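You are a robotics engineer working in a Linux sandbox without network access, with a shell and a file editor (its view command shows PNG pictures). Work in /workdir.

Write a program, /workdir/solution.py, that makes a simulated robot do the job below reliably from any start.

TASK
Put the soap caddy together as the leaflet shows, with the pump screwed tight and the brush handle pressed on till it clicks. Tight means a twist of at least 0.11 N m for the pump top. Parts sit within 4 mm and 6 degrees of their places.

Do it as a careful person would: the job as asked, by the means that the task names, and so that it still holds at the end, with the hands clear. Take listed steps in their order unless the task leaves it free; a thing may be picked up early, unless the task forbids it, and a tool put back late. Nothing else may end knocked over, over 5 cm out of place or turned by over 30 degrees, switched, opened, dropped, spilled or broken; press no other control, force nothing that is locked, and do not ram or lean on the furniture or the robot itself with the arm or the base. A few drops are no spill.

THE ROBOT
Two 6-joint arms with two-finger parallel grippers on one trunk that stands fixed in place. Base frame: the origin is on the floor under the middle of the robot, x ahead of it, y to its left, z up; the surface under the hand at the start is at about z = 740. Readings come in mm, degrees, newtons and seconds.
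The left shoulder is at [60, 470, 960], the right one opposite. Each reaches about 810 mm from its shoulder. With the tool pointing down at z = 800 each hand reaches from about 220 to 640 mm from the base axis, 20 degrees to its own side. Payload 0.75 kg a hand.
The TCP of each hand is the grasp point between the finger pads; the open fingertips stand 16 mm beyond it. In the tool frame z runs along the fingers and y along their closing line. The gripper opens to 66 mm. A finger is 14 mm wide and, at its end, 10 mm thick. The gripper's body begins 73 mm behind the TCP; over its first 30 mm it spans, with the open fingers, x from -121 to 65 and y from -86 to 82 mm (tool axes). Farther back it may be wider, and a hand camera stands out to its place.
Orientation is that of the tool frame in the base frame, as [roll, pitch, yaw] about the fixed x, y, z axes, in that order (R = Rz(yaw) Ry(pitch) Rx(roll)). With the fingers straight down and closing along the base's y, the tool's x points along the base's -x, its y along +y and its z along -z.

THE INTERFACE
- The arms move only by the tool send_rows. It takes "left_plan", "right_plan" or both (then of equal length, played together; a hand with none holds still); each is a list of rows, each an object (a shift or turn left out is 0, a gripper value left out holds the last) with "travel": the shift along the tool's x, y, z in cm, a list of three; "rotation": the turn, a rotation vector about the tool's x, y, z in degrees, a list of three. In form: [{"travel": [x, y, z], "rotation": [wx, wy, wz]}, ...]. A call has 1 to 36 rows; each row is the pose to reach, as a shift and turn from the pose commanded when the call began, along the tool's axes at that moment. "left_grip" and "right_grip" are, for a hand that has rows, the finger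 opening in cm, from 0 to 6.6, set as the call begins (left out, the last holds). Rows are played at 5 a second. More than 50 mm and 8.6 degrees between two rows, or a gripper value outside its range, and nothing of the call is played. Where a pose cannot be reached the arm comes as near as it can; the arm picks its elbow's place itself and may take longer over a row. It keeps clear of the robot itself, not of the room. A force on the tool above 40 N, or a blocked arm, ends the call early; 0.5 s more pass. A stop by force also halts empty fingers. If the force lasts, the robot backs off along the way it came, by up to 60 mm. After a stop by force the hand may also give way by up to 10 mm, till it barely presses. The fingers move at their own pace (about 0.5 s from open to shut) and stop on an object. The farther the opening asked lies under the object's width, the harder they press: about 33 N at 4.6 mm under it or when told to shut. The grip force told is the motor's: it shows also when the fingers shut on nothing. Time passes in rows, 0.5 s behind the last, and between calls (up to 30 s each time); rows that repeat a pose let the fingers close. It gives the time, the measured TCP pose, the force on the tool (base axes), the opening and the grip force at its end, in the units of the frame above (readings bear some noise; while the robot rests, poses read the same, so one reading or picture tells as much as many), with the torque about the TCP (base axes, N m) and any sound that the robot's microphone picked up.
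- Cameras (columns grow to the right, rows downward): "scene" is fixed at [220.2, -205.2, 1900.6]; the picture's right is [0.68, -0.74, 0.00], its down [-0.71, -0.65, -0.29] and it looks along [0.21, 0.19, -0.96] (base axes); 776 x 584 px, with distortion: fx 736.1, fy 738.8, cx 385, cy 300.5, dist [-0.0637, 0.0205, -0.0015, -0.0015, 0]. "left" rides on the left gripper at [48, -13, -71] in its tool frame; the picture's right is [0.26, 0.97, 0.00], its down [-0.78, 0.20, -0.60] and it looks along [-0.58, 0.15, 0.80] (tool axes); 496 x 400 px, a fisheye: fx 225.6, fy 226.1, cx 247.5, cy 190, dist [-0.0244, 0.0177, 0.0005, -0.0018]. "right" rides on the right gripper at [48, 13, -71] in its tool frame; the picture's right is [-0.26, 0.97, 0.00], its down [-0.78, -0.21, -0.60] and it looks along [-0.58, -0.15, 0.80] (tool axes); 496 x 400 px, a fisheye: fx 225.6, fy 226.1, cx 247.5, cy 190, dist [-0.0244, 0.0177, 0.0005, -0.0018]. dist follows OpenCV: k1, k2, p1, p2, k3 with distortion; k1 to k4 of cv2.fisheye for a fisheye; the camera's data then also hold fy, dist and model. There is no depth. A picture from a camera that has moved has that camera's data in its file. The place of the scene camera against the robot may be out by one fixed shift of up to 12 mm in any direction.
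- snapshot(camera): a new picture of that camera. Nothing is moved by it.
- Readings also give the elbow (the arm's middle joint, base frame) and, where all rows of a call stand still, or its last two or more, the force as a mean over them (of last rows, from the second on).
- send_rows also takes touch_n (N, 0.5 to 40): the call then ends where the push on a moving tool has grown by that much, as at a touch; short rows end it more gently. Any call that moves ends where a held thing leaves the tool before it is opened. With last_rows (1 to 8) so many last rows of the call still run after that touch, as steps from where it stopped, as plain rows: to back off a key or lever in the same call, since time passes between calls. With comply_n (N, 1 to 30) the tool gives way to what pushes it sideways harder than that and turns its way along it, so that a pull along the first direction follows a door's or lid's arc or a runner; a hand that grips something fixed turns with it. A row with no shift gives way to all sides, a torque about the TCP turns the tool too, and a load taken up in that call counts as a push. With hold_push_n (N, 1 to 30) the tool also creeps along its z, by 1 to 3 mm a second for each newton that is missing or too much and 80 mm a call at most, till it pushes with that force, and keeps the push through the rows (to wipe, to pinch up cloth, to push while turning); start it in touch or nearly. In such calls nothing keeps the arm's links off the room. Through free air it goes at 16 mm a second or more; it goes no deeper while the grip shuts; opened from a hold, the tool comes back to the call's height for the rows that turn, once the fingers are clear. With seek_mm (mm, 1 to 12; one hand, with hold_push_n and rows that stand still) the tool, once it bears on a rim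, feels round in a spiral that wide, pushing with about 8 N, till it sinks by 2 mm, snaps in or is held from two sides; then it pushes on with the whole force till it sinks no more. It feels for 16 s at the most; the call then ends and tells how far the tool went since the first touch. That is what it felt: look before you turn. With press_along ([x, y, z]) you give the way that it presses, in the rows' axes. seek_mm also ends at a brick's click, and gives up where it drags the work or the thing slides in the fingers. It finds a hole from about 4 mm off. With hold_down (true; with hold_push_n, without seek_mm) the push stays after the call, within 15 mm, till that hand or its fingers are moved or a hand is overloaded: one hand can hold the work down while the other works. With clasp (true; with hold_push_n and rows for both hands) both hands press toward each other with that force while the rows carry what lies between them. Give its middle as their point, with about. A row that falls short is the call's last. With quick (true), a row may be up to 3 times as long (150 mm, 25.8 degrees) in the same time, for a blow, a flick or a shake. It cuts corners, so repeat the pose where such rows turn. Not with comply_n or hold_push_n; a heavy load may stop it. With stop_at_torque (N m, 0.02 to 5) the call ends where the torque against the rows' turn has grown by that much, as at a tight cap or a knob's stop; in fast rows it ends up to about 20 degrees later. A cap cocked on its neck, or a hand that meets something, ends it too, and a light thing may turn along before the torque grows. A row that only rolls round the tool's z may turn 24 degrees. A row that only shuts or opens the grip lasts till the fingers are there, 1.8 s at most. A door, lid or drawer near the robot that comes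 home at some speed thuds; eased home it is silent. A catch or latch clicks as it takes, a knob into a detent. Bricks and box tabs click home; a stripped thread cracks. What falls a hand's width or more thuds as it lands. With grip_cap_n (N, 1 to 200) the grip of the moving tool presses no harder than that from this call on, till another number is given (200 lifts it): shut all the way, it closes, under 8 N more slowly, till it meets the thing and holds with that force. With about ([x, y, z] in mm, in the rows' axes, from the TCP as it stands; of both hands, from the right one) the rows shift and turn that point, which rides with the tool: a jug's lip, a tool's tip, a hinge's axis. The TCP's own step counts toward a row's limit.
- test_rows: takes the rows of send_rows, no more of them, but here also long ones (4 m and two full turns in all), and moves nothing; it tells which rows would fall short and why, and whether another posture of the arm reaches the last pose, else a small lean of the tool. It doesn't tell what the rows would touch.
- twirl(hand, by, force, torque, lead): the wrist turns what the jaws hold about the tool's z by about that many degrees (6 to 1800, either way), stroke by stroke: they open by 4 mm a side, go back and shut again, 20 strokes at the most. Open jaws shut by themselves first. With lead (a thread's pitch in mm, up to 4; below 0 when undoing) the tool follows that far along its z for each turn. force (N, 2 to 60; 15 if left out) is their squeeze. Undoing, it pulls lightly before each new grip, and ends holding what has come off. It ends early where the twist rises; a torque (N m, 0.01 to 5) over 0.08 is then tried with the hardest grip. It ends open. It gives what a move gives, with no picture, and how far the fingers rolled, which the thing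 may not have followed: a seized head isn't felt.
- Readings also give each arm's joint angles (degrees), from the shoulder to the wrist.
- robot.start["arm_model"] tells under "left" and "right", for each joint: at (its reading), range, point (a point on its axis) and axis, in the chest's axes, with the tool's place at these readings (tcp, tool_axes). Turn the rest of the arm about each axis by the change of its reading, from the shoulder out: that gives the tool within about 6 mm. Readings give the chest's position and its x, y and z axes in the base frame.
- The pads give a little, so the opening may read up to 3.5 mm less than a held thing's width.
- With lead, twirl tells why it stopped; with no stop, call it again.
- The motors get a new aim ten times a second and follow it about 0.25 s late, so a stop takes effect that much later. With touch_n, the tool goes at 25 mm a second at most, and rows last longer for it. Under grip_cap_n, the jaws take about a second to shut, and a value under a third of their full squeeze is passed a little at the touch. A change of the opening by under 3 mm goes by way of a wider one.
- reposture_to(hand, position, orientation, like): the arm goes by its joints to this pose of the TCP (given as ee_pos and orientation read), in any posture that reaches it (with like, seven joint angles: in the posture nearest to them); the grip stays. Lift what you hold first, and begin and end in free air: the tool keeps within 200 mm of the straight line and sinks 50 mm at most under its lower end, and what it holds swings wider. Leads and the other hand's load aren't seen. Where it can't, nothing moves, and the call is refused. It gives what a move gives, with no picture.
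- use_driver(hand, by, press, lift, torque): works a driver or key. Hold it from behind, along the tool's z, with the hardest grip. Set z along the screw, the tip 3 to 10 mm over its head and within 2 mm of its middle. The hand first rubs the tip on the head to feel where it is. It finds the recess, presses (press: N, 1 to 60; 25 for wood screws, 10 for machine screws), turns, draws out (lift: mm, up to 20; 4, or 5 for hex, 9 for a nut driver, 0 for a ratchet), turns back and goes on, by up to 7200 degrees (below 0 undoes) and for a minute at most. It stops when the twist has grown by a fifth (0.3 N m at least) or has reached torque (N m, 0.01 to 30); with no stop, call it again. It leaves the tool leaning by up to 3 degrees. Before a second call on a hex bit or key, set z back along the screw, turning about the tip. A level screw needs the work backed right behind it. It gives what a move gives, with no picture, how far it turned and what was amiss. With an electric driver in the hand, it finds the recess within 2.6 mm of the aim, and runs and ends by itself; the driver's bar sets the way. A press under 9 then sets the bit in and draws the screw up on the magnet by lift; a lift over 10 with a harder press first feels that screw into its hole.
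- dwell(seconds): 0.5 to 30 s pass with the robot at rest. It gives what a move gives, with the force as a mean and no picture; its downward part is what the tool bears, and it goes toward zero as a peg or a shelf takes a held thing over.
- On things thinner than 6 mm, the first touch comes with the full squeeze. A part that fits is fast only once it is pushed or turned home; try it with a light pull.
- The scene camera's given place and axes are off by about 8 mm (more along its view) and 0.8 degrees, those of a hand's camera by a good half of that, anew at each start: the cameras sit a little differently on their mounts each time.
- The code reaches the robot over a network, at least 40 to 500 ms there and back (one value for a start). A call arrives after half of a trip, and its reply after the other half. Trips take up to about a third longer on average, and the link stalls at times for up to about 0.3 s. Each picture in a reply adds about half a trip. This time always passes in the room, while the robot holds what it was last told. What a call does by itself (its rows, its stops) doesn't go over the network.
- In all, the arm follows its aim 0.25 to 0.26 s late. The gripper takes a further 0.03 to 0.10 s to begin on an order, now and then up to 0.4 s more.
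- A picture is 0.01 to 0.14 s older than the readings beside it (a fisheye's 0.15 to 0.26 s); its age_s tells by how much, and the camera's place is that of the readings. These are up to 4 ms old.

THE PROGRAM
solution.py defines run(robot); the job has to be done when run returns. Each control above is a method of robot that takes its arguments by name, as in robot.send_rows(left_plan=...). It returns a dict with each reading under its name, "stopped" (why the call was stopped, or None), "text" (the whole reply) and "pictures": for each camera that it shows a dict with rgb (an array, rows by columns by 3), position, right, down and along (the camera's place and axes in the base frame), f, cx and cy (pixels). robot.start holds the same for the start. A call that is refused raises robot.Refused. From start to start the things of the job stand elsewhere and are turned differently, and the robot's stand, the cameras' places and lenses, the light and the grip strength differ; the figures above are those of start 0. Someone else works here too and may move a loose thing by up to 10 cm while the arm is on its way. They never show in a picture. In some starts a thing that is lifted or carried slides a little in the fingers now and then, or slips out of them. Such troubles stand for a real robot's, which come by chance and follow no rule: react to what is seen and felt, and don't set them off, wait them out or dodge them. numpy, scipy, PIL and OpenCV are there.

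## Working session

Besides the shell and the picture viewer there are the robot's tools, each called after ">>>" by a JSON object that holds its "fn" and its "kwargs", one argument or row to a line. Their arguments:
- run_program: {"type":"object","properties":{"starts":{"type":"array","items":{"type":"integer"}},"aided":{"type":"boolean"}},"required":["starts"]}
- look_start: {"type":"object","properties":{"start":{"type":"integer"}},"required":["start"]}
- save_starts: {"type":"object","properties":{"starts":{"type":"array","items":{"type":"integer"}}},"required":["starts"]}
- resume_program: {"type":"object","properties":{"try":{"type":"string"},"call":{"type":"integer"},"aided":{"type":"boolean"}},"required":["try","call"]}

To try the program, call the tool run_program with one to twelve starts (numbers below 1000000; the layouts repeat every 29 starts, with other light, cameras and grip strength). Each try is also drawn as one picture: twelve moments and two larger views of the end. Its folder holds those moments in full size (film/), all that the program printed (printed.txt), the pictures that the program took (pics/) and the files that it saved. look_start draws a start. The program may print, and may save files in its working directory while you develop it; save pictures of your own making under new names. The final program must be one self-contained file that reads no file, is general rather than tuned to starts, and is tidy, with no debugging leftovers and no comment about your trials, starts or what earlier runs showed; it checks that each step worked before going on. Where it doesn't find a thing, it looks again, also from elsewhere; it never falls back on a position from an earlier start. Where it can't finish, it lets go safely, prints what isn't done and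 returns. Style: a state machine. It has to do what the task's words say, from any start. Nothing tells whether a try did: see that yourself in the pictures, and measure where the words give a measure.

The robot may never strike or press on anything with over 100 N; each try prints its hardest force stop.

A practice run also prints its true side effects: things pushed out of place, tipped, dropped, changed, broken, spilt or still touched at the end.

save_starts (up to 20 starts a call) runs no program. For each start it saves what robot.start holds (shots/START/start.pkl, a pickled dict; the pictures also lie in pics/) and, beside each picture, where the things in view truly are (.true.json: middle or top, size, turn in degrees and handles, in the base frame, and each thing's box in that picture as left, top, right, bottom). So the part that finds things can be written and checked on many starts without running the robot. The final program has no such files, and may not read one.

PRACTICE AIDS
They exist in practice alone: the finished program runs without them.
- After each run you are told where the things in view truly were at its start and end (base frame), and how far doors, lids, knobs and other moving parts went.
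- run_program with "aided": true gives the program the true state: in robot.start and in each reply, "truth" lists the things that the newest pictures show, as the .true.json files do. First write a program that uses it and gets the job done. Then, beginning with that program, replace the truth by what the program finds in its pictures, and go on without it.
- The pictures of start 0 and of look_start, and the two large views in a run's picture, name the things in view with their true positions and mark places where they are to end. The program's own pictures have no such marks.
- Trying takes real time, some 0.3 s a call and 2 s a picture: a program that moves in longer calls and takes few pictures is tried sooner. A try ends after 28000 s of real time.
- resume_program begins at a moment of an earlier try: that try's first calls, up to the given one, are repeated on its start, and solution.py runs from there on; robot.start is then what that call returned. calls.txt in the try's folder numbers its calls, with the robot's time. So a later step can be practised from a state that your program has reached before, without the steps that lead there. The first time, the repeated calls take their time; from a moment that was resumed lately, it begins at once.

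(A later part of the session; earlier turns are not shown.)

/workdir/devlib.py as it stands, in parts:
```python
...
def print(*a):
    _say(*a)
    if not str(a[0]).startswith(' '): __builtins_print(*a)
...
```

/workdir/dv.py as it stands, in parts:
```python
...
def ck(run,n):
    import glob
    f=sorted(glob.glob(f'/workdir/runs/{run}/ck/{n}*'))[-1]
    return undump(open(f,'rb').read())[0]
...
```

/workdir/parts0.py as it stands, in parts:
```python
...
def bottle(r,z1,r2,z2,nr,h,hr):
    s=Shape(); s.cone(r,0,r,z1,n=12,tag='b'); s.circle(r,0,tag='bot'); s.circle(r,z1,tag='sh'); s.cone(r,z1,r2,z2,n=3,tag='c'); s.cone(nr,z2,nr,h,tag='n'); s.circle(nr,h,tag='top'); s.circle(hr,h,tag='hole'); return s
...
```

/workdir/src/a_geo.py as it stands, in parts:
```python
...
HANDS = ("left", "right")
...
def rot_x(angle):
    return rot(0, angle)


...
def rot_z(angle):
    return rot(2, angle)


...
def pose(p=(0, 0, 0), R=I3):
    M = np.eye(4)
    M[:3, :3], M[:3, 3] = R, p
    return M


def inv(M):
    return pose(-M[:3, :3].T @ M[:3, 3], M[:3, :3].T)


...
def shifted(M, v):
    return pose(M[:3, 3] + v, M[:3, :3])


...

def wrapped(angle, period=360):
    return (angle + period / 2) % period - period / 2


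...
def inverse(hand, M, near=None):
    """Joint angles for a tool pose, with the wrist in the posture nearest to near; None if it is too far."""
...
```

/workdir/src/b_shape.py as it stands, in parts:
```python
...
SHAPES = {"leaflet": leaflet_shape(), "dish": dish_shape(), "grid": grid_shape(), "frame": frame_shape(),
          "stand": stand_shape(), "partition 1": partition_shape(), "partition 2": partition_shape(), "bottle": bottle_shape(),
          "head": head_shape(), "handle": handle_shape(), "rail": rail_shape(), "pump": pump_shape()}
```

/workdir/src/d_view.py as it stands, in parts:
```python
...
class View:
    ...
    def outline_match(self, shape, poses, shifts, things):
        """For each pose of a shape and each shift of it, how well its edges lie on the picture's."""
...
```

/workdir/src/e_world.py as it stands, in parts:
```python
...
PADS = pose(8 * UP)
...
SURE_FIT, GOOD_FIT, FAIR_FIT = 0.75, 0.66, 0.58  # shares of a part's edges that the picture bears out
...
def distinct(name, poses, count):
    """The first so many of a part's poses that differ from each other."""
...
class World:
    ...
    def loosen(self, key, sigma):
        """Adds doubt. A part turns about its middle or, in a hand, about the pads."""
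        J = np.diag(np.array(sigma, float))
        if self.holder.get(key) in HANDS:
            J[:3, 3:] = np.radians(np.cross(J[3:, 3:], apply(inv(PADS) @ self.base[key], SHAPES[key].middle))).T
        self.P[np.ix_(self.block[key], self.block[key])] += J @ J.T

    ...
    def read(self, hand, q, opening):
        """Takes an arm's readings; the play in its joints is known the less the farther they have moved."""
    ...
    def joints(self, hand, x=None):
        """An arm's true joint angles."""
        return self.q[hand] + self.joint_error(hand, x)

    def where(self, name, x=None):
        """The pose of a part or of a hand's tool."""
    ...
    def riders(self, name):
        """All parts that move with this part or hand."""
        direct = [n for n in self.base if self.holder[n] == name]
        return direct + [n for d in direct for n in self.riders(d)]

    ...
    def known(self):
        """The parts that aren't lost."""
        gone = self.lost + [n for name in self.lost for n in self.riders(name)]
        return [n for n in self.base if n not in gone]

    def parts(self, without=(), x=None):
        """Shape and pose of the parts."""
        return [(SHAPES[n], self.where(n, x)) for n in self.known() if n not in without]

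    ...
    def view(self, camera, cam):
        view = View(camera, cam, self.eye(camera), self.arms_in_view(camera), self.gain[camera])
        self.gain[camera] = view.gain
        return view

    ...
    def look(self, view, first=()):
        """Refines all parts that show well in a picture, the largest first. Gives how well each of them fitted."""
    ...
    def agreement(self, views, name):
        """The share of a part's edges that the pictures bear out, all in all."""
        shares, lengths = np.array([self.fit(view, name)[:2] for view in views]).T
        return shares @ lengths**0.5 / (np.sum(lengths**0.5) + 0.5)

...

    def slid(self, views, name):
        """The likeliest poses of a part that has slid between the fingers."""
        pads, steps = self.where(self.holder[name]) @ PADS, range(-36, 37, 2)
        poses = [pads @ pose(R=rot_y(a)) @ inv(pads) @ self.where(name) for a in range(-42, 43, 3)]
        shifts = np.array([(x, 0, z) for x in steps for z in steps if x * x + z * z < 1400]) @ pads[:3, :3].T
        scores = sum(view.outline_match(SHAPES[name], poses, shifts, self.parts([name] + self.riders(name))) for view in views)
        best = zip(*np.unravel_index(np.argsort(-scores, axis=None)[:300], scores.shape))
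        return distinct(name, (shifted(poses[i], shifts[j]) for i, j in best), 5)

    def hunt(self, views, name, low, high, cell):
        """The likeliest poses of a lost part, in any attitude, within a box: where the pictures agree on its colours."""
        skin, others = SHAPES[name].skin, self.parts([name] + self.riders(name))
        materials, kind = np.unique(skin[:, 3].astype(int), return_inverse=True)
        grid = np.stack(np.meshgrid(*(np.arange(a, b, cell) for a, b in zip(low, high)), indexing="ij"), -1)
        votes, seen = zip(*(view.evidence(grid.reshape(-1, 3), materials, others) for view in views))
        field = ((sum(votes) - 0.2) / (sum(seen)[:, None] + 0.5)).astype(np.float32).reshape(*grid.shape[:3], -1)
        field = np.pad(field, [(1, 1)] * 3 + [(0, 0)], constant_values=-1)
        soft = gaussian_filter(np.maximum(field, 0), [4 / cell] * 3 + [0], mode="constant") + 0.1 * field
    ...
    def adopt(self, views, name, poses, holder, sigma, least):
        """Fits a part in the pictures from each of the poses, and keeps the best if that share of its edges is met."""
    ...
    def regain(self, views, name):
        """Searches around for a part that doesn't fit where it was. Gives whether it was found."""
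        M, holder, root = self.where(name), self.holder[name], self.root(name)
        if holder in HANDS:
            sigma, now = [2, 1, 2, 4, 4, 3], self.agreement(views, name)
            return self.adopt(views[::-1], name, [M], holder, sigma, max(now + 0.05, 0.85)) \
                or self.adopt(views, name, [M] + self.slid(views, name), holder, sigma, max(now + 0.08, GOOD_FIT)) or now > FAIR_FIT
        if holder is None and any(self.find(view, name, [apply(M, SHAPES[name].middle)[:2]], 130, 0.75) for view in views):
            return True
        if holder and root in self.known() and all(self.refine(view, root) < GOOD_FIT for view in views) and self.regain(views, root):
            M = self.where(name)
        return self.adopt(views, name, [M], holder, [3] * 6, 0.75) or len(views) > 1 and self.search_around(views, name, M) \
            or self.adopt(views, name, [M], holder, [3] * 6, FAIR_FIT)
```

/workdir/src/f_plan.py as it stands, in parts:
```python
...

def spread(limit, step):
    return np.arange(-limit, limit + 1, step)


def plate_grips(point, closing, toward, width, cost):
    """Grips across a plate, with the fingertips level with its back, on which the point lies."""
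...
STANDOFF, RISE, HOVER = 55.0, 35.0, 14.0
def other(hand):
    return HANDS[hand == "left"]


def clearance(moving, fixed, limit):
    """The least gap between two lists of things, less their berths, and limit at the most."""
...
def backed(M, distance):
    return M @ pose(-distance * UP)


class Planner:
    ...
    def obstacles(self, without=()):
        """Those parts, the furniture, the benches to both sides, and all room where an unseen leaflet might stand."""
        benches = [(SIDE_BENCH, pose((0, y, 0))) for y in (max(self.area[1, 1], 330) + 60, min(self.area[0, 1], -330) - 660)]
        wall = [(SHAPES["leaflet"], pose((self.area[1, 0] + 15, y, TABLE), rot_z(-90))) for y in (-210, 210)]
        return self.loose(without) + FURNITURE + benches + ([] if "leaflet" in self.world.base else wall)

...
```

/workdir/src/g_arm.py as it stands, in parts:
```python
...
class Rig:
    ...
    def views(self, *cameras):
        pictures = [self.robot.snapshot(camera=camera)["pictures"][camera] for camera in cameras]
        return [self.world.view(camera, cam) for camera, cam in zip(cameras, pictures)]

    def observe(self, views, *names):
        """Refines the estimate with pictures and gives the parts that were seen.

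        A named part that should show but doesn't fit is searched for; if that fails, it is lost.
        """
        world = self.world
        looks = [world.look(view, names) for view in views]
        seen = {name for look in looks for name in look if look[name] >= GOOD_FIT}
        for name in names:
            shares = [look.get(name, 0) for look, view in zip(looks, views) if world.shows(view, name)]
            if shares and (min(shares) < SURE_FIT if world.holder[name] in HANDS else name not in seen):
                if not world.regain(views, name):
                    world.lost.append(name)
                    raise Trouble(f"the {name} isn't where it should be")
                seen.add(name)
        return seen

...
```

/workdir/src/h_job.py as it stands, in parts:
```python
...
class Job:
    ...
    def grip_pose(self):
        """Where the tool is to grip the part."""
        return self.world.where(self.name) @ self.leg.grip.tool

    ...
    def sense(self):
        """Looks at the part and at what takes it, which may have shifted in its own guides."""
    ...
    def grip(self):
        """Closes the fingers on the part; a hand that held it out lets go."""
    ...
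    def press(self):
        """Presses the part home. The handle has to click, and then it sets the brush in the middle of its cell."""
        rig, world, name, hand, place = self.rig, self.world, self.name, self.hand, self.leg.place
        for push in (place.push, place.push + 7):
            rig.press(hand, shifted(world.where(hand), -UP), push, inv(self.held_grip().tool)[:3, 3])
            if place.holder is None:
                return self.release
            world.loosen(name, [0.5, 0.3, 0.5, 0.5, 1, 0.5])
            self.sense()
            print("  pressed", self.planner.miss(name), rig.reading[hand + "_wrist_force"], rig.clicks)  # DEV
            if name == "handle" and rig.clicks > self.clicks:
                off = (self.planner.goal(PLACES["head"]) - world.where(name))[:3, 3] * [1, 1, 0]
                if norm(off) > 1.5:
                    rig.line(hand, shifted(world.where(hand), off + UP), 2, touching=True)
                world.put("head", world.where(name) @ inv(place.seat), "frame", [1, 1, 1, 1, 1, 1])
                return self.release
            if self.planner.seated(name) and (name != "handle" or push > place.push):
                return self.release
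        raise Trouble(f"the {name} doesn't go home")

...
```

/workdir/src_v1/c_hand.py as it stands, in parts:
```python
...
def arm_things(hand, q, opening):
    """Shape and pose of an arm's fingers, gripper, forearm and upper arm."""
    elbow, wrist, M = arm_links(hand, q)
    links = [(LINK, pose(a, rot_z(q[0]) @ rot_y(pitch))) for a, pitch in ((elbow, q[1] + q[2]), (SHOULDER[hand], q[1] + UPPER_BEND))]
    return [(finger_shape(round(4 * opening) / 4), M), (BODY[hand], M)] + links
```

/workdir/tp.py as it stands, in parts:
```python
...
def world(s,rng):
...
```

View /workdir/v/a.png

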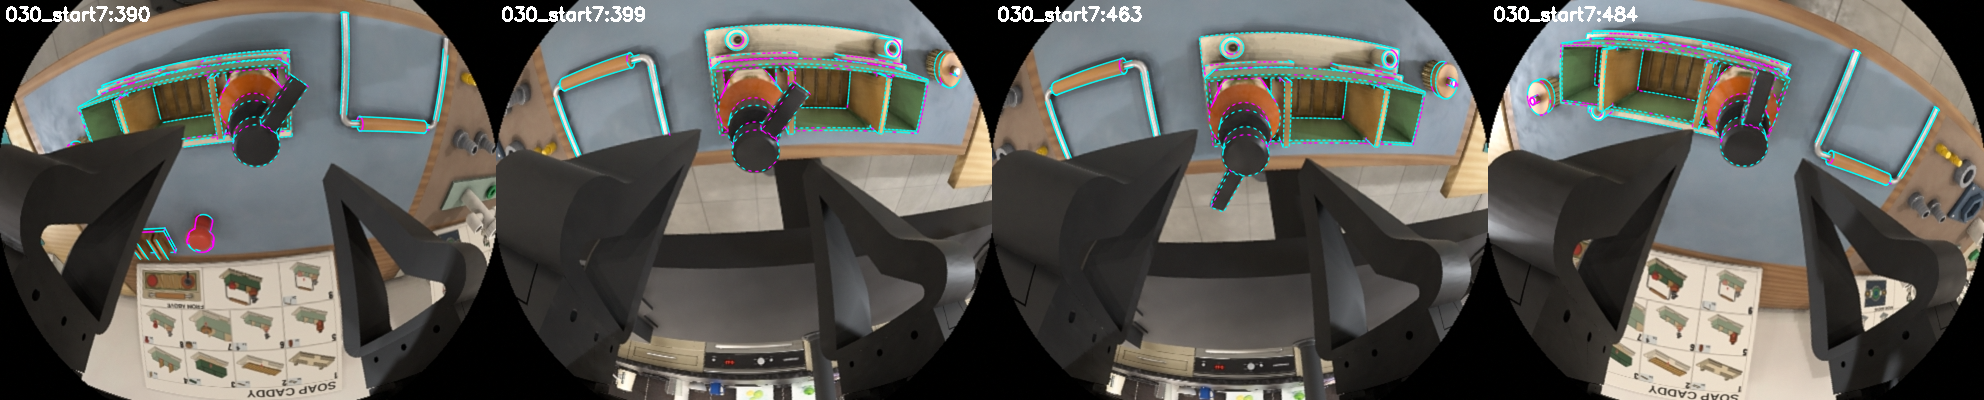

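```bash
cd /workdir; export OMP_NUM_THREADS=1 OPENBLAS_NUM_THREADS=1; python - <<'E'
def sub(f,a,b,n=1):
    s=open(f).read(); assert s.count(a)>=1,(f,a); open(f,'w').write(s.replace(a,b) if n==0 else s.replace(a,b,n))
f='src/e_world.py'
s=open(f).read()
i=s.index('    def slid('); j=s.index('    def hunt(')
s=s[:i]+'''    def strayed(self, views, name):
        """The likeliest poses of a part that has slid between the fingers, or of the pump that has turned on its bottle."""
        M, holder = self.where(name), self.holder[name]
        plane, angles, reach = M, range(0, 360, 5), 4
        if holder in HANDS:
            plane, angles, reach = self.where(holder) @ PADS @ pose(R=rot_x(90)), spread(42, 3), 36
        poses = [plane @ pose(R=rot_z(a)) @ inv(plane) @ M for a in angles]
        shifts = np.array([plane[:3, :2] @ xy for xy in itertools.product(spread(reach, 2), repeat=2) if np.hypot(*xy) < reach + 1])
        scores = sum(view.outline_match(SHAPES[name], poses, shifts, self.parts([name] + self.riders(name))) for view in views)
        best = zip(*np.unravel_index(np.argsort(-scores, axis=None)[:300], scores.shape))
        return distinct(name, (shifted(poses[i], shifts[j]) for i, j in best), 4)

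'''+s[j:]
i=s.index('        if holder in HANDS:\n            sigma, now'); j=s.index('        if holder is None and any(')
s=s[:i]+'''        if holder in (*HANDS, "bottle"):
            sigma, now = [2, 1.5, 2, 4, 4, 4], self.agreement(views, name)
            found = self.adopt(views[::-1], name, [M], holder, sigma, max(now + 0.05, 0.85)) \\
                or self.adopt(views, name, [M] + self.strayed(views, name), holder, sigma, max(now + 0.08, GOOD_FIT)) or now > FAIR_FIT
            if found or holder in HANDS:
                return found
'''+s[j:]
open(f,'w').write(s)
sub('src/f_plan.py','''def spread(limit, step):
    return np.arange(-limit, limit + 1, step)


''','')
sub('src/a_geo.py','''def wrapped(''','''def spread(limit, step):
    return np.arange(-limit, limit + 1, step)


def wrapped(''')
sub('src/g_arm.py','if world.holder[name] in HANDS else name not in seen','if world.holder[name] in (*HANDS, "bottle") else name not in seen')
sub('src/h_job.py','''            world.loosen(name, [0.5, 0.3, 0.5, 0.5, 1, 0.5])
            self.sense()''','''            world.loosen(name, [0.5, 0.3, 0.5, 0.5, 1, 0.5])
            rig.look((hand, other(hand)))''')
E
grep -n 'spread' src/*.py | grep -v 'spread(' | head -20
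cat > t.py <<'E'
from dv import *
j=ck('030_start7','310_recover'); w=j.world; pl=j.planner
M=backed(j.grip_pose(),STANDOFF); q=inverse('left',M); print(q,w.joints('left'),w.joints('right'))
names=[n for n in w.known()]+['table','trunk','bl','br']
for qq,op in ((q,j.leg.grip.opening),(w.joints('left'),j.leg.grip.opening)):
  th=arm_things('left',qq,op)[:3]
  print([(i,n,round(c,1)) for i,t in enumerate(th) for n,o in zip(names,pl.obstacles()) if (c:=float(clearance([t],[o],30)))<30])
print(w.where('pump')[:3,3],M)
E
python t.py; awk '/^307 approach/{f=1} /^314 approach/{f=0} f' runs/030_start7/trace.txt | cut -c1-150
```

```text
src/d_view.py:4:# hue, its spread, then the ranges of saturation and of brightness against the mat's
src/d_view.py:123:    def settle(self, moves, mean, spread, blurs, trust):
src/d_view.py:125:        prior = np.linalg.inv(spread)
src/e_world.py:257:            spread, mean = H @ self.P @ H.T + PICTURE_ERROR, H @ (self.x - x)
src/e_world.py:274:            moves, information = edges.settle(moves, mean, spread, blurs, trust)
src/e_world.py:275:            strain = np.einsum("ki,ij,kj->k", moves - mean, np.linalg.inv(spread), moves - mean)
src/e_world.py:277:            x = self.x + self.P @ H.T @ np.linalg.solve(spread, moves[k] - mean)
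src/e_world.py:280:        P = self.P - link @ np.linalg.solve(np.eye(6) + information @ spread, information) @ link.T
src/g_arm.py:54:        spread = H @ self.P @ H.T + (scatter @ scatter.T + 0.06**2 * np.eye(6))[np.ix_(slid, slid)]
src/g_arm.py:57:            gain = self.P @ H.T @ np.linalg.inv(spread)
[ -67.26   43.16   78.81   -7.23   26.83 -150.19] [ -65.91   38.8    73.7    -9.23   38.94 -148.7 ] [  1.3  -19.6  126.93   0.23  74.34   2.88]
[(0, 'frame', 25.2), (0, 'pump', 23.3), (1, 'trunk', -1.1)]
[]
[ 292.57 -190.    768.29] [[ -0.07  -0.99   0.15 284.2 ]
 [ -0.86  -0.02  -0.5  -94.19]
 [  0.5   -0.16  -0.85 809.1 ]
 [  0.     0.     0.     1.  ]]
307 approach pump t=815 real=1316 left cost 1.8 z [ 0.9  0.  -0.3] at [-6.1  0.  68.2] w 29.5 to bottle False
   look 310 left 0.7s pump 0.96/0 dish 0.91/1 frame 0.89/7 stand 0.86/1 head 0.97/6
In approach: the left arm has no clear way
310 recover pump t=833 real=1328
313 choose pump t=839 real=1331
```

```bash
cd /workdir; ls; wc -l src/*.py; cat mk.sh; cat dev.json
```

```text
__pycache__
ba.py
ba0.pkl
ba1.pkl
ba2.pkl
ba2.py
ba3.pkl
ba3.py
ba4.pkl
bav.py
cm.py
cpix.pkl
cpix2.pkl
cs2.py
cs3.py
cstat.pkl
cstat.py
dev.json
devlib.py
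dump.py
dv.py
e1.py
e2.py
e3.py
exp1.py
exp2.py
exp3.py
exp4.py
explib.py
fing.pkl
fing.py
fing2.py
geo.py
jc.py
kin.py
ks.py
mdl.py
mk.sh
mont.py
ov.py
ov2.py
parts0.py
pics
rd.py
runs
shots
show.py
solution.py
src
src_v1
st.py
start0
t.py
t1.py
t10.py
t11.py
t12.py
t2.py
t3.py
t4.py
t5.py
t6.py
t7.py
t8.py
t9.py
tf.py
tp.py
tp2.py
tp3.py
ts.py
tx.py
v
vd.py
vd1.pkl
vd2.pkl
vd2.py
   177 src/a_geo.py
   268 src/b_shape.py
    48 src/c_hand.py
   238 src/d_view.py
   468 src/e_world.py
   520 src/f_plan.py
   254 src/g_arm.py
   504 src/h_job.py
  2477 total
#!/bin/bash
# usage: mk.sh extra files...   builds solution.py from src
cd /workdir; cat src/[a-z]_*.py | grep -v '^from [a-z]_[a-z]* import \*' > solution.py; for f in "$@"; do cat $f >> solution.py; done; python -m py_compile solution.py
{}
```

```bash
cd /workdir; cat src/a_geo.py src/b_shape.py src/c_hand.py
```

```text
"""Assembles the soap caddy with two arms.

One estimate (World) holds the pose of every part and the errors of the arms and cameras; each picture
refines it by fitting the parts' edges. The job itself is the state machine in Job.
Lengths are in mm, angles in degrees, poses are 4 x 4 matrices.
"""
import functools
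import heapq
import itertools
from typing import NamedTuple

import cv2
import numpy as np
from scipy.ndimage import gaussian_filter
from scipy.spatial import ConvexHull
from scipy.spatial.transform import Rotation

TABLE = 740.0
HANDS = ("left", "right")
I3, I4 = np.eye(3), np.eye(4)
UP = np.array([0.0, 0.0, 1.0])
DOWN = np.diag([-1.0, 1.0, -1.0])


# ---------------------------------------------------------------- geometry

def rot(axis, angle):
    c, s = np.cos(np.radians(angle)), np.sin(np.radians(angle))
    i, j = (axis + 1) % 3, (axis + 2) % 3
    R = np.eye(3)
    R[i, i], R[i, j], R[j, i], R[j, j] = c, -s, s, c
    return R


def rot_x(angle):
    return rot(0, angle)


def rot_y(angle):
    return rot(1, angle)


def rot_z(angle):
    return rot(2, angle)


def from_vector(w):
    return cv2.Rodrigues(np.radians(np.asarray(w, float)))[0]


def to_vector(R):
    return Rotation.from_matrix(R).as_rotvec(degrees=True)


def pose(p=(0, 0, 0), R=I3):
    M = np.eye(4)
    M[:3, :3], M[:3, 3] = R, p
    return M


def inv(M):
    return pose(-M[:3, :3].T @ M[:3, 3], M[:3, :3].T)


def apply(M, P):
    return np.asarray(P, float) @ M[:3, :3].T + M[:3, 3]


def nudge(d):
    """The pose of a shift and a rotation vector (six numbers)."""
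    return pose(d[:3], from_vector(d[3:]))


def between(A, B):
    """The six numbers that lead from pose A to pose B, in A's axes."""
    D = inv(A) @ B
    return np.r_[D[:3, 3], to_vector(D[:3, :3])]


def shifted(M, v):
    return pose(M[:3, 3] + v, M[:3, :3])


def norm(v):
    return np.linalg.norm(v, axis=-1)


def unit(v):
    return v / (norm(v)[..., None] + 1e-12)


def angle_of(a, b):
    return np.degrees(np.arccos(np.clip(unit(a) @ unit(b), -1, 1)))


def heading(v):
    return np.degrees(np.arctan2(v[1], v[0]))


def spread(limit, step):
    return np.arange(-limit, limit + 1, step)


def wrapped(angle, period=360):
    return (angle + period / 2) % period - period / 2


def aligning(a, b):
    """The shortest rotation that takes direction a to direction b."""
    return from_vector(unit(np.cross(a, b)) * angle_of(a, b))


def project(cam, P):
    """Pixels of points given in the camera's frame."""
    x, y, z, k = P[..., 0], P[..., 1], P[..., 2], cam["dist"]
    if cam["model"] == "fisheye":
        r = np.hypot(x, y) + 1e-9
        t = np.arctan2(r, z)
        s = t * (1 + t**2 * (k[0] + t**2 * (k[1] + t**2 * (k[2] + t**2 * k[3])))) / r
        u, v = x * s, y * s
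    else:
        x, y = x / z, y / z
        r2 = x * x + y * y
        s = 1 + r2 * (k[0] + r2 * (k[1] + r2 * k[4]))
        u = x * s + 2 * k[2] * x * y + k[3] * (r2 + 2 * x * x)
        v = y * s + k[2] * (r2 + 2 * y * y) + 2 * k[3] * x * y
    return np.stack([cam["f"] * u + cam["cx"], cam["fy"] * v + cam["cy"]], -1)


# ---------------------------------------------------------------- the arms' kinematics

SHOULDER = {"left": np.array([60.0, 470.0, 960.0]), "right": np.array([60.0, -470.0, 960.0])}
JOINT_SIGN = {"left": np.array([-1.0, 1, 1, -1, 1, -1]), "right": np.ones(6)}
UPPER, UPPER_BEND, FOREARM, HAND = 305.85, 11.227, 300.0, 199.7
JOINT_MIN = np.array([-170.0, -100, 25, -168, -100, -166])
JOINT_MAX = np.array([170.0, 68, 168, 168, 122, 166])


def arm_links(hand, q):
    """The elbow, the wrist and the tool's pose at joint angles q."""
    base = rot_z(q[0])
    fore = base @ rot_y(q[1] + q[2])
    R = fore @ rot_z(q[3]) @ rot_y(q[4]) @ rot_z(q[5])
    elbow = SHOULDER[hand] + UPPER * (base @ rot_y(q[1] + UPPER_BEND))[:, 2]
    wrist = elbow + FOREARM * fore[:, 2]
    return elbow, wrist, pose(wrist + HAND * R[:, 2], R)


def forward(hand, q):
    return arm_links(hand, q)[2]


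def inverse(hand, M, near=None):
    """Joint angles for a tool pose, with the wrist in the posture nearest to near; None if it is too far."""
    w = M[:3, 3] - HAND * M[:3, 2] - SHOULDER[hand]
    d = norm(w)
    if not 40 < d < UPPER + FOREARM - 0.01:
        return None
    bend = np.degrees(np.arccos((d * d - UPPER**2 - FOREARM**2) / (2 * UPPER * FOREARM)))
    lift = np.degrees(np.arccos((UPPER**2 + d * d - FOREARM**2) / (2 * UPPER * d)))
    q = [heading(w), np.degrees(np.arccos(w[2] / d)) - lift - UPPER_BEND, bend + UPPER_BEND]
    W = (rot_z(q[0]) @ rot_y(q[1] + q[2])).T @ M[:3, :3]
    wrist = np.array([heading(W[:, 2]), np.degrees(np.arccos(np.clip(W[2, 2], -1, 1))), heading(W[2] * [-1, 1, 0])])
    options = wrist, wrapped(wrist * [1, -1, 1] + [180, 0, 180])
    if near is None:
        return np.r_[q, options[int(abs(wrist[0]) > 90)]]
    return np.r_[q, min((near[3:] + wrapped(v - near[3:]) for v in options), key=lambda v: norm(v - near[3:]))]


def jacobian(hand, q, point):
    """The shift of a point that rides with the tool, and the tool's turn, for a degree of each joint (base axes)."""
    elbow, wrist, M = arm_links(hand, q)
    across, fore = rot_z(q[0])[:, 1], rot_z(q[0]) @ rot_y(q[1] + q[2]) @ rot_z(q[3])
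    axes = np.array([UP, across, across, fore[:, 2], fore[:, 1], M[:3, 2]])
    pivots = np.array([SHOULDER[hand], SHOULDER[hand], elbow, wrist, wrist, wrist])
    return np.c_[np.radians(np.cross(axes, point - pivots)), axes].T

from a_geo import *
# ---------------------------------------------------------------- shapes

GROUND, CREAM, BAMBOO, GREEN, BROWN, ORANGE, RED, WOOD, BRISTLE, STEEL, BLACK, WHITE, ROBOT = range(13)


class Shape:
    """A thing as convex solids, with the edges that a camera can find on it and the extra berth that it is given."""

    def __init__(self, berth=0.0):
        self.solids, self.edges, self.outlines, self.berth = [], [], [], berth

    def solid(self, material, corners):
        corners = np.array(corners, float)
        planes = ConvexHull(corners).equations
        planes = planes[np.unique(np.round(planes, 3), axis=0, return_index=True)[1]]
        middle = (corners.min(0) + corners.max(0)) / 2
        self.solids.append((material, corners, planes, middle, norm(corners - middle).max()))

    def line(self, a, b, step=5.0):
        a, b = np.array(a, float), np.array(b, float)
        n = max(1, round(norm(b - a) / step))
        self.edges += [np.r_[a + (i + 0.5) / n * (b - a), (b - a) / n, 0] for i in range(n)]

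    def box(self, material, a, b, step=5.0):
        corners = np.array(list(itertools.product(*zip(a, b))), float)
        self.solid(material, corners)
        for i, bit in itertools.product(range(8), (1, 2, 4)):
            if step and not i & bit:
                self.line(corners[i], corners[i | bit], step)

    def circle(self, r, z, M=I4, smooth=False):
        """A round edge; a smooth one shows only where it is part of the outline."""
        n = int(12 + 0.8 * r)
        for a in np.arange(n) * 2 * np.pi / n:
            along = np.array([-np.sin(a), np.cos(a), 0]) * 2 * np.pi * r / n
            self.edges.append(np.r_[apply(M, [r * np.cos(a), r * np.sin(a), z]), M[:3, :3] @ along, smooth])

    def turned(self, material, profile, M=I4, step=4.0):
        """A convex body of revolution about M's z through the profile's (radius, height) pairs."""
        a = np.arange(20) * np.pi / 10
        self.solid(material, apply(M, np.vstack([np.c_[r * np.cos(a), r * np.sin(a), z + 0 * a] for r, z in profile])))
        for (r0, z0), (r1, z1) in zip(profile, profile[1:]):
            length = np.hypot(r1 - r0, z1 - z0)
            n = max(1, round(length / step)) if step else 0
            for f in (np.arange(n) + 0.5) / max(n, 1):
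                self.outlines.append(np.r_[M[:3].T.ravel(), r0 + f * (r1 - r0), z0 + f * (z1 - z0), (r1 - r0) / (z1 - z0), length / n])

    def done(self):
        self.edges, self.outlines = np.reshape(self.edges, (-1, 7)), np.reshape(self.outlines, (-1, 16))
        self.corners = np.vstack([s[1] for s in self.solids])
        self.low, self.high = self.corners.min(0), self.corners.max(0)
        self.middle = (self.low + self.high) / 2
        self.radius = norm(self.corners - self.middle).max()
        self.planes = np.vstack([s[2] for s in self.solids])
        self.firsts = np.cumsum([0] + [len(s[2]) for s in self.solids[:-1]])
        return self

    def points(self):
        """Points along the edges of the solids, the farther apart the wider the berth."""
        step, points = 3.5 + self.berth, [self.corners]
        for _, corners, *_ in self.solids:
            hull = ConvexHull(corners)
            for face, (simplex, neighbours) in enumerate(zip(hull.simplices, hull.neighbors)):
                for i, other in enumerate(neighbours):
                    if other > face and hull.equations[face, :3] @ hull.equations[other, :3] < 0.9999:
                        a, b = corners[np.delete(simplex, i)]
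                        points.append(np.linspace(a, b, 2 + int(norm(b - a) / step)))
        points = np.vstack(points)
        return points[np.unique(np.round(points / (0.7 * step)), axis=0, return_index=True)[1]]

    def skin(self):
        """Points just under the surface, each followed by its material."""
        random, points = np.random.default_rng(0), []
        hulls = [ConvexHull(s[1]) for s in self.solids]
        total = sum(hull.area**0.7 for hull in hulls)
        for (material, corners, *_), hull in zip(self.solids, hulls):
            faces = corners[hull.simplices]
            area = norm(np.cross(faces[:, 1] - faces[:, 0], faces[:, 2] - faces[:, 0]))
            k = random.choice(len(faces), int(240 * hull.area**0.7 / total), p=area / area.sum())
            on = np.einsum("nk,nkj->nj", random.dirichlet([0.6] * 3, len(k)), faces[k])
            points.append(np.c_[on - hull.equations[k, :3], np.full(len(k), material)])
        return np.vstack(points)

    def samples(self, eye):
        """Points on the edges and on the round outlines seen from eye, the stretch each stands for, and which are smooth."""
        points, stretches = [self.edges[:, :3]], [self.edges[:, 3:6]]
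        axes, origin = self.outlines[:, :9].reshape(-1, 3, 3), self.outlines[:, 9:12]
        r, z, slope, length = self.outlines[:, 12:].T
        c = np.einsum("nij,nj->ni", axes, eye - origin)
        cos = (r - slope * (z - c[:, 2])) / (np.hypot(c[:, 0], c[:, 1]) + 1e-9)
        there = np.abs(cos) < 0.97
        for side in (-1, 1):
            a = np.arctan2(c[:, 1], c[:, 0]) + side * np.arccos(np.clip(cos, -1, 1))
            point = np.c_[r * np.cos(a), r * np.sin(a), z]
            along = unit(np.c_[slope * np.cos(a), slope * np.sin(a), 1 + 0 * a]) * length[:, None]
            points.append((np.einsum("nij,ni->nj", axes, point) + origin)[there])
            stretches.append(np.einsum("nij,ni->nj", axes, along)[there])
        points = np.vstack(points)
        return points, np.vstack(stretches), np.r_[self.edges[:, 6], np.zeros(len(points) - len(self.edges))] > 0

    def cast(self, eye, rays):
        """How far unit rays from eye go till they meet the shape, and the material there. Solids of GROUND don't show."""
        far, what = np.full(len(rays), np.inf), np.zeros(len(rays), int)
        for material, _, planes, middle, radius in (s for s in self.solids if s[0] != GROUND):
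            v = middle - eye
            k = np.flatnonzero(v @ v - np.maximum(rays @ v, 0) ** 2 < radius**2)
            rate = rays[k] @ planes[:, :3].T
            t = -(planes[:, :3] @ eye + planes[:, 3]) / np.where(rate == 0, 1e-12, rate)
            enter, leave = np.where(rate < 0, t, 0).max(1), np.where(rate >= 0, t, np.inf).min(1)
            hit = (enter < leave) & (enter < far[k])
            far[k[hit]], what[k[hit]] = enter[hit], material
        return far, what

    def distances(self, points):
        """A lower bound of each point's distance from the shape, below zero inside."""
        return np.maximum.reduceat(self.planes[:, :3] @ points.T + self.planes[:, 3:], self.firsts).min(0)

    def gap(self, points, limit):
        """The least of those distances, and limit at the most."""
        return self.distances(points[(np.abs(points - self.middle) < self.high - self.middle + limit).all(1)]).min(initial=limit)


SIDES = (-1, 1)
CELL_Y, DISH_FLOOR, SOCKET_X, SOCKET_Y, SOCKET_TOP = -13.9, 10.0, 80.2, 37.2, 36.0
SLOT_X, CELL_X, RAIL_BAR = 41.1, 70.6, 135.2


def dish_shape():
    s = Shape()
    s.box(CREAM, (-113, -52, 0), (113, 52, 8))
    for u in SIDES:
        s.box(CREAM, (u * 101.2, CELL_Y - 35.5, 8), (u * 108.1, CELL_Y + 35.5, 26.9), 0)
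        for x, y in ((101.2, 30.2), (108.1, 35.5)):
            s.line((u * x, CELL_Y - y, 26.9), (u * x, CELL_Y + y, 26.9))
            for v in SIDES:
                s.line((u * 23.3, CELL_Y + v * y, 26.9), (u * x, CELL_Y + v * y, 26.9))
                s.line((u * 23.3, CELL_Y + v * y, 8), (u * 23.3, CELL_Y + v * y, 26.9))
        for v in SIDES:
            s.box(CREAM, (u * 23.3, CELL_Y + v * 30.2, 8), (u * 108.1, CELL_Y + v * 35.5, 26.9), 0)
        socket = pose((u * SOCKET_X, SOCKET_Y, 0))
        s.turned(CREAM, [(10.4, 8), (10.4, SOCKET_TOP)], socket)
        s.circle(10.4, SOCKET_TOP, socket)
        s.circle(6.2, SOCKET_TOP, socket)
    return s.done()


def grid_shape():
    s = Shape()
    s.box(BAMBOO, (-100, -28.9, 0), (100, 28.9, 8))
    return s.done()


def frame_shape():
    s = Shape()
    for u in SIDES:
        s.box(GREEN, (-100, u * 26.3, 0), (100, u * 28.9, 60), 0)
        s.box(GREEN, (u * 97.5, -28.9, 0), (u * 100, 28.9, 60), 0)
        for z, (x, y) in itertools.product((0, 60), ((100, 28.9), (97.5, 26.3))):
            s.line((-x, u * y, z), (x, u * y, z))
            s.line((u * x, -y, z), (u * x, y, z))
        for v in SIDES:
            s.line((u * 100, v * 28.9, 0), (u * 100, v * 28.9, 60))
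            for w in SIDES:
                s.box(GREEN, (u * SLOT_X + w * 3.3, v * 22.8, 0), (u * SLOT_X + w * 5.7, v * 26.3, 59.2), 0)
                s.line((u * SLOT_X + w * 3.3, v * 22.8, 59.2), (u * SLOT_X + w * 3.3, v * 26.3, 59.2))
    return s.done()


def partition_shape():
    s = Shape()
    s.box(BAMBOO, (-2.5, -25.5, 0), (2.5, 25.5, 74), 4)
    return s.done()


STAND_SLOTS = (pose((-50.1, 0, 8)), pose((-5.0, 0, 8)))


def stand_shape():
    s = Shape()
    s.box(BROWN, (-70, -30, 0), (70, 30, 7.7))
    post = pose((46.3, 0, 0))
    s.turned(BROWN, [(10.5, 7.7), (10.5, 82)], post)
    s.circle(10.5, 82, post)
    s.circle(4.6, 82, post)
    for slot, u in itertools.product(STAND_SLOTS, SIDES):
        s.box(BROWN, (slot[0, 3] + u * 3.3, -28, 7.7), (slot[0, 3] + u * 9.8, 28, 26), 0)
        s.line((slot[0, 3] + u * 9.8, -28, 26), (slot[0, 3] + u * 9.8, 28, 26))
    return s.done()


def bottle_shape():
    s = Shape()
    s.turned(ORANGE, [(24.3, 0), (24.3, 83), (12.6, 93.6)])
    s.turned(ORANGE, [(10.8, 93.6), (10.8, 110)])
    for r, z in ((24.3, 0), (10.8, 110), (8.3, 110)):
        s.circle(r, z)
    s.circle(24.3, 83, smooth=True)
    return s.done()


def head_shape():
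    s = Shape()
    s.turned(BRISTLE, [(20.5, 0), (20.5, 21)], step=0)
    s.turned(WOOD, [(23.85, 21), (23.85, 30.1)])
    s.turned(STEEL, [(4.6, 30.1), (4.6, 42)])
    for r, z in ((23.85, 21), (23.85, 30.1), (4.6, 42)):
        s.circle(r, z)
    return s.done()


def handle_shape():
    s = Shape()
    s.turned(RED, [(13.5, 0), (13.5, 8), (12.9, 16), (12.1, 23)])
    s.turned(RED, [(12.1, 23), (15.3, 30), (19.4, 36), (19.8, 42), (19.8, 48), (15.8, 53), (9.2, 55)], step=2)
    s.circle(13.5, 0)
    for r, z in ((19.4, 36), (19.8, 48), (15.8, 53), (9.2, 55)):
        s.circle(r, z, smooth=True)
    return s.done()


def rail_shape():
    s = Shape()
    bar = pose((0, 0, RAIL_BAR), rot_y(90))
    s.turned(WOOD, [(9, -56), (9, 56)], bar)
    for u in SIDES:
        leg = pose((u * SOCKET_X, 0, 0))
        s.turned(STEEL, [(3.8, 0), (3.8, RAIL_BAR - 12)], leg)
        s.turned(STEEL, [(3.8, u * 56), (3.8, u * 68)], bar)
        s.turned(STEEL, [(4, -9), (4, 9)], pose((u * 75.5, 0, RAIL_BAR - 4.7), rot_y(-45 * u)), 0)
        s.circle(3.8, 0, leg)
        s.circle(9, u * 56, bar)
    return s.done()


def pump_shape():
    s = Shape()
    s.turned(WHITE, [(2.5, 0), (2.5, 57.4)])
    s.turned(BLACK, [(14.75, 57.4), (14.75, 75)])
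    s.turned(STEEL, [(4.6, 75), (4.6, 89.9)])
    s.turned(BLACK, [(10.6, 89.9), (10.6, 100.3)])
    s.box(BLACK, (-3.7, -35.3, 94), (3.7, -10, 100.3), 4)
    for r, z in ((2.5, 0), (14.75, 57.4), (14.75, 75), (10.6, 89.9), (10.6, 100.3)):
        s.circle(r, z)
    return s.done()


def leaflet_shape():
    s = Shape(berth=6)
    corners = [(-210, 0, 2.5), (210, 0, 2.5), (210, 147, 263.5), (-210, 147, 263.5)]
    s.solid(CREAM, corners + [(x, y + 3, z) for x, y, z in corners])
    for a, b in zip(corners, corners[1:] + corners[:1]):
        s.line(a, b, 12)
    drawings = {GREEN: ([(18, 238), (30, 246), (79, 229), (69, 206), (18, 222)], [(-62, 52), (5, 38), (-4, 24), (-62, 40)],
                        [(3, 145), (68, 122), (59, 108), (3, 122)]),
                BAMBOO: ([(100, 22), (150, 22), (150, 51), (100, 51)], [(-90, 234), (-81, 242), (-19, 220), (-27, 211)]),
                RED: ([(158, 27), (178, 27), (178, 47), (158, 47)],)}
    for material, outlines in drawings.items():
        for outline in outlines:
            s.solid(material, [(x, 0.491 * up - proud, 2.5 + 0.871 * up) for x, up in outline for proud in (0, 1)])
    return s.done()


SHAPES = {"leaflet": leaflet_shape(), "dish": dish_shape(), "grid": grid_shape(), "frame": frame_shape(),
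          "stand": stand_shape(), "partition 1": partition_shape(), "partition 2": partition_shape(), "bottle": bottle_shape(),
          "head": head_shape(), "handle": handle_shape(), "rail": rail_shape(), "pump": pump_shape()}
from b_shape import *
FINGER_TIP = np.array([(8.4, 0.7, 17.2), (-1.4, 0.1, 15.8), (-1.4, 2, 15.8)])
FINGER_WINDOW = np.array([(0.2, 2.8, -6.2), (-11.2, 5.7, -39.9)])
FINGER_KNEE = np.array([(19.3, 23.55, -36), (19.3, 5.6, -36), (-19.75, 5.2, -36), (-19.75, 22, -36)])
FINGER_ROOT = np.array([(x, y, z) for x, z in ((26, -55), (-25.5, -55), (21, -74), (-21, -74)) for y in (6.8, 27)])


@functools.lru_cache(maxsize=None)
def finger_shape(opening):
    s = Shape()
    for u in SIDES:
        tip, knee, root, window = ((p + [0, opening / 2, 0]) * [1, u, 1] for p in (FINGER_TIP, FINGER_KNEE, FINGER_ROOT, FINGER_WINDOW))
        s.solid(ROBOT, np.r_[tip, knee])
        s.solid(ROBOT, np.r_[knee, root])
        s.box(GROUND, (-7.3, u * opening / 2, -12), (7.3, u * (opening / 2 + 9.5), 16.5), 0)
        s.line(0.75 * tip[0] + 0.25 * tip[1], 0.25 * tip[0] + 0.75 * tip[1], 1.5)
        s.line(0.97 * tip[1] + 0.03 * knee[2], knee[2], 2)
        s.line(0.3 * tip[0] + 0.7 * knee[0], 0.96 * tip[0] + 0.04 * knee[0], 2)
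        s.line(*window, 2)
    return s.done()


def body_shape(side):
    """The gripper behind its fingers, with the lens on that side."""
    s = Shape(berth=5)
    s.box(ROBOT, (-21, -84, -104), (19, 84, -73), 0)
    s.box(ROBOT, (-38, -42, -116), (32, 42, -80), 0)
    s.box(ROBOT, (-121, -24, -152), (-68, 24, -96), 0)
    s.box(ROBOT, (-68, -22, -142), (-30, 22, -112), 0)
    s.box(ROBOT, (32, 0, -100), (65, 27 * side, -71), 0)
    s.turned(ROBOT, [(36, -HAND - 20), (36, -116)], step=0)
    return s.done()


def link_shape():
    s = Shape(berth=15)
    s.turned(ROBOT, [(38, -20), (38, 320)], step=0)
    return s.done()


BODY, LINK = {"left": body_shape(-1), "right": body_shape(1)}, link_shape()


def arm_things(hand, q, opening):
    """Shape and pose of an arm's fingers, gripper, forearm and upper arm."""
    elbow, wrist, M = arm_links(hand, q)
    links = [(LINK, pose(a, rot_z(q[0]) @ rot_y(pitch))) for a, pitch in ((elbow, q[1] + q[2]), (SHOULDER[hand], q[1] + UPPER_BEND))]
    return [(finger_shape(round(4 * opening) / 4), M), (BODY[hand], M)] + links
```

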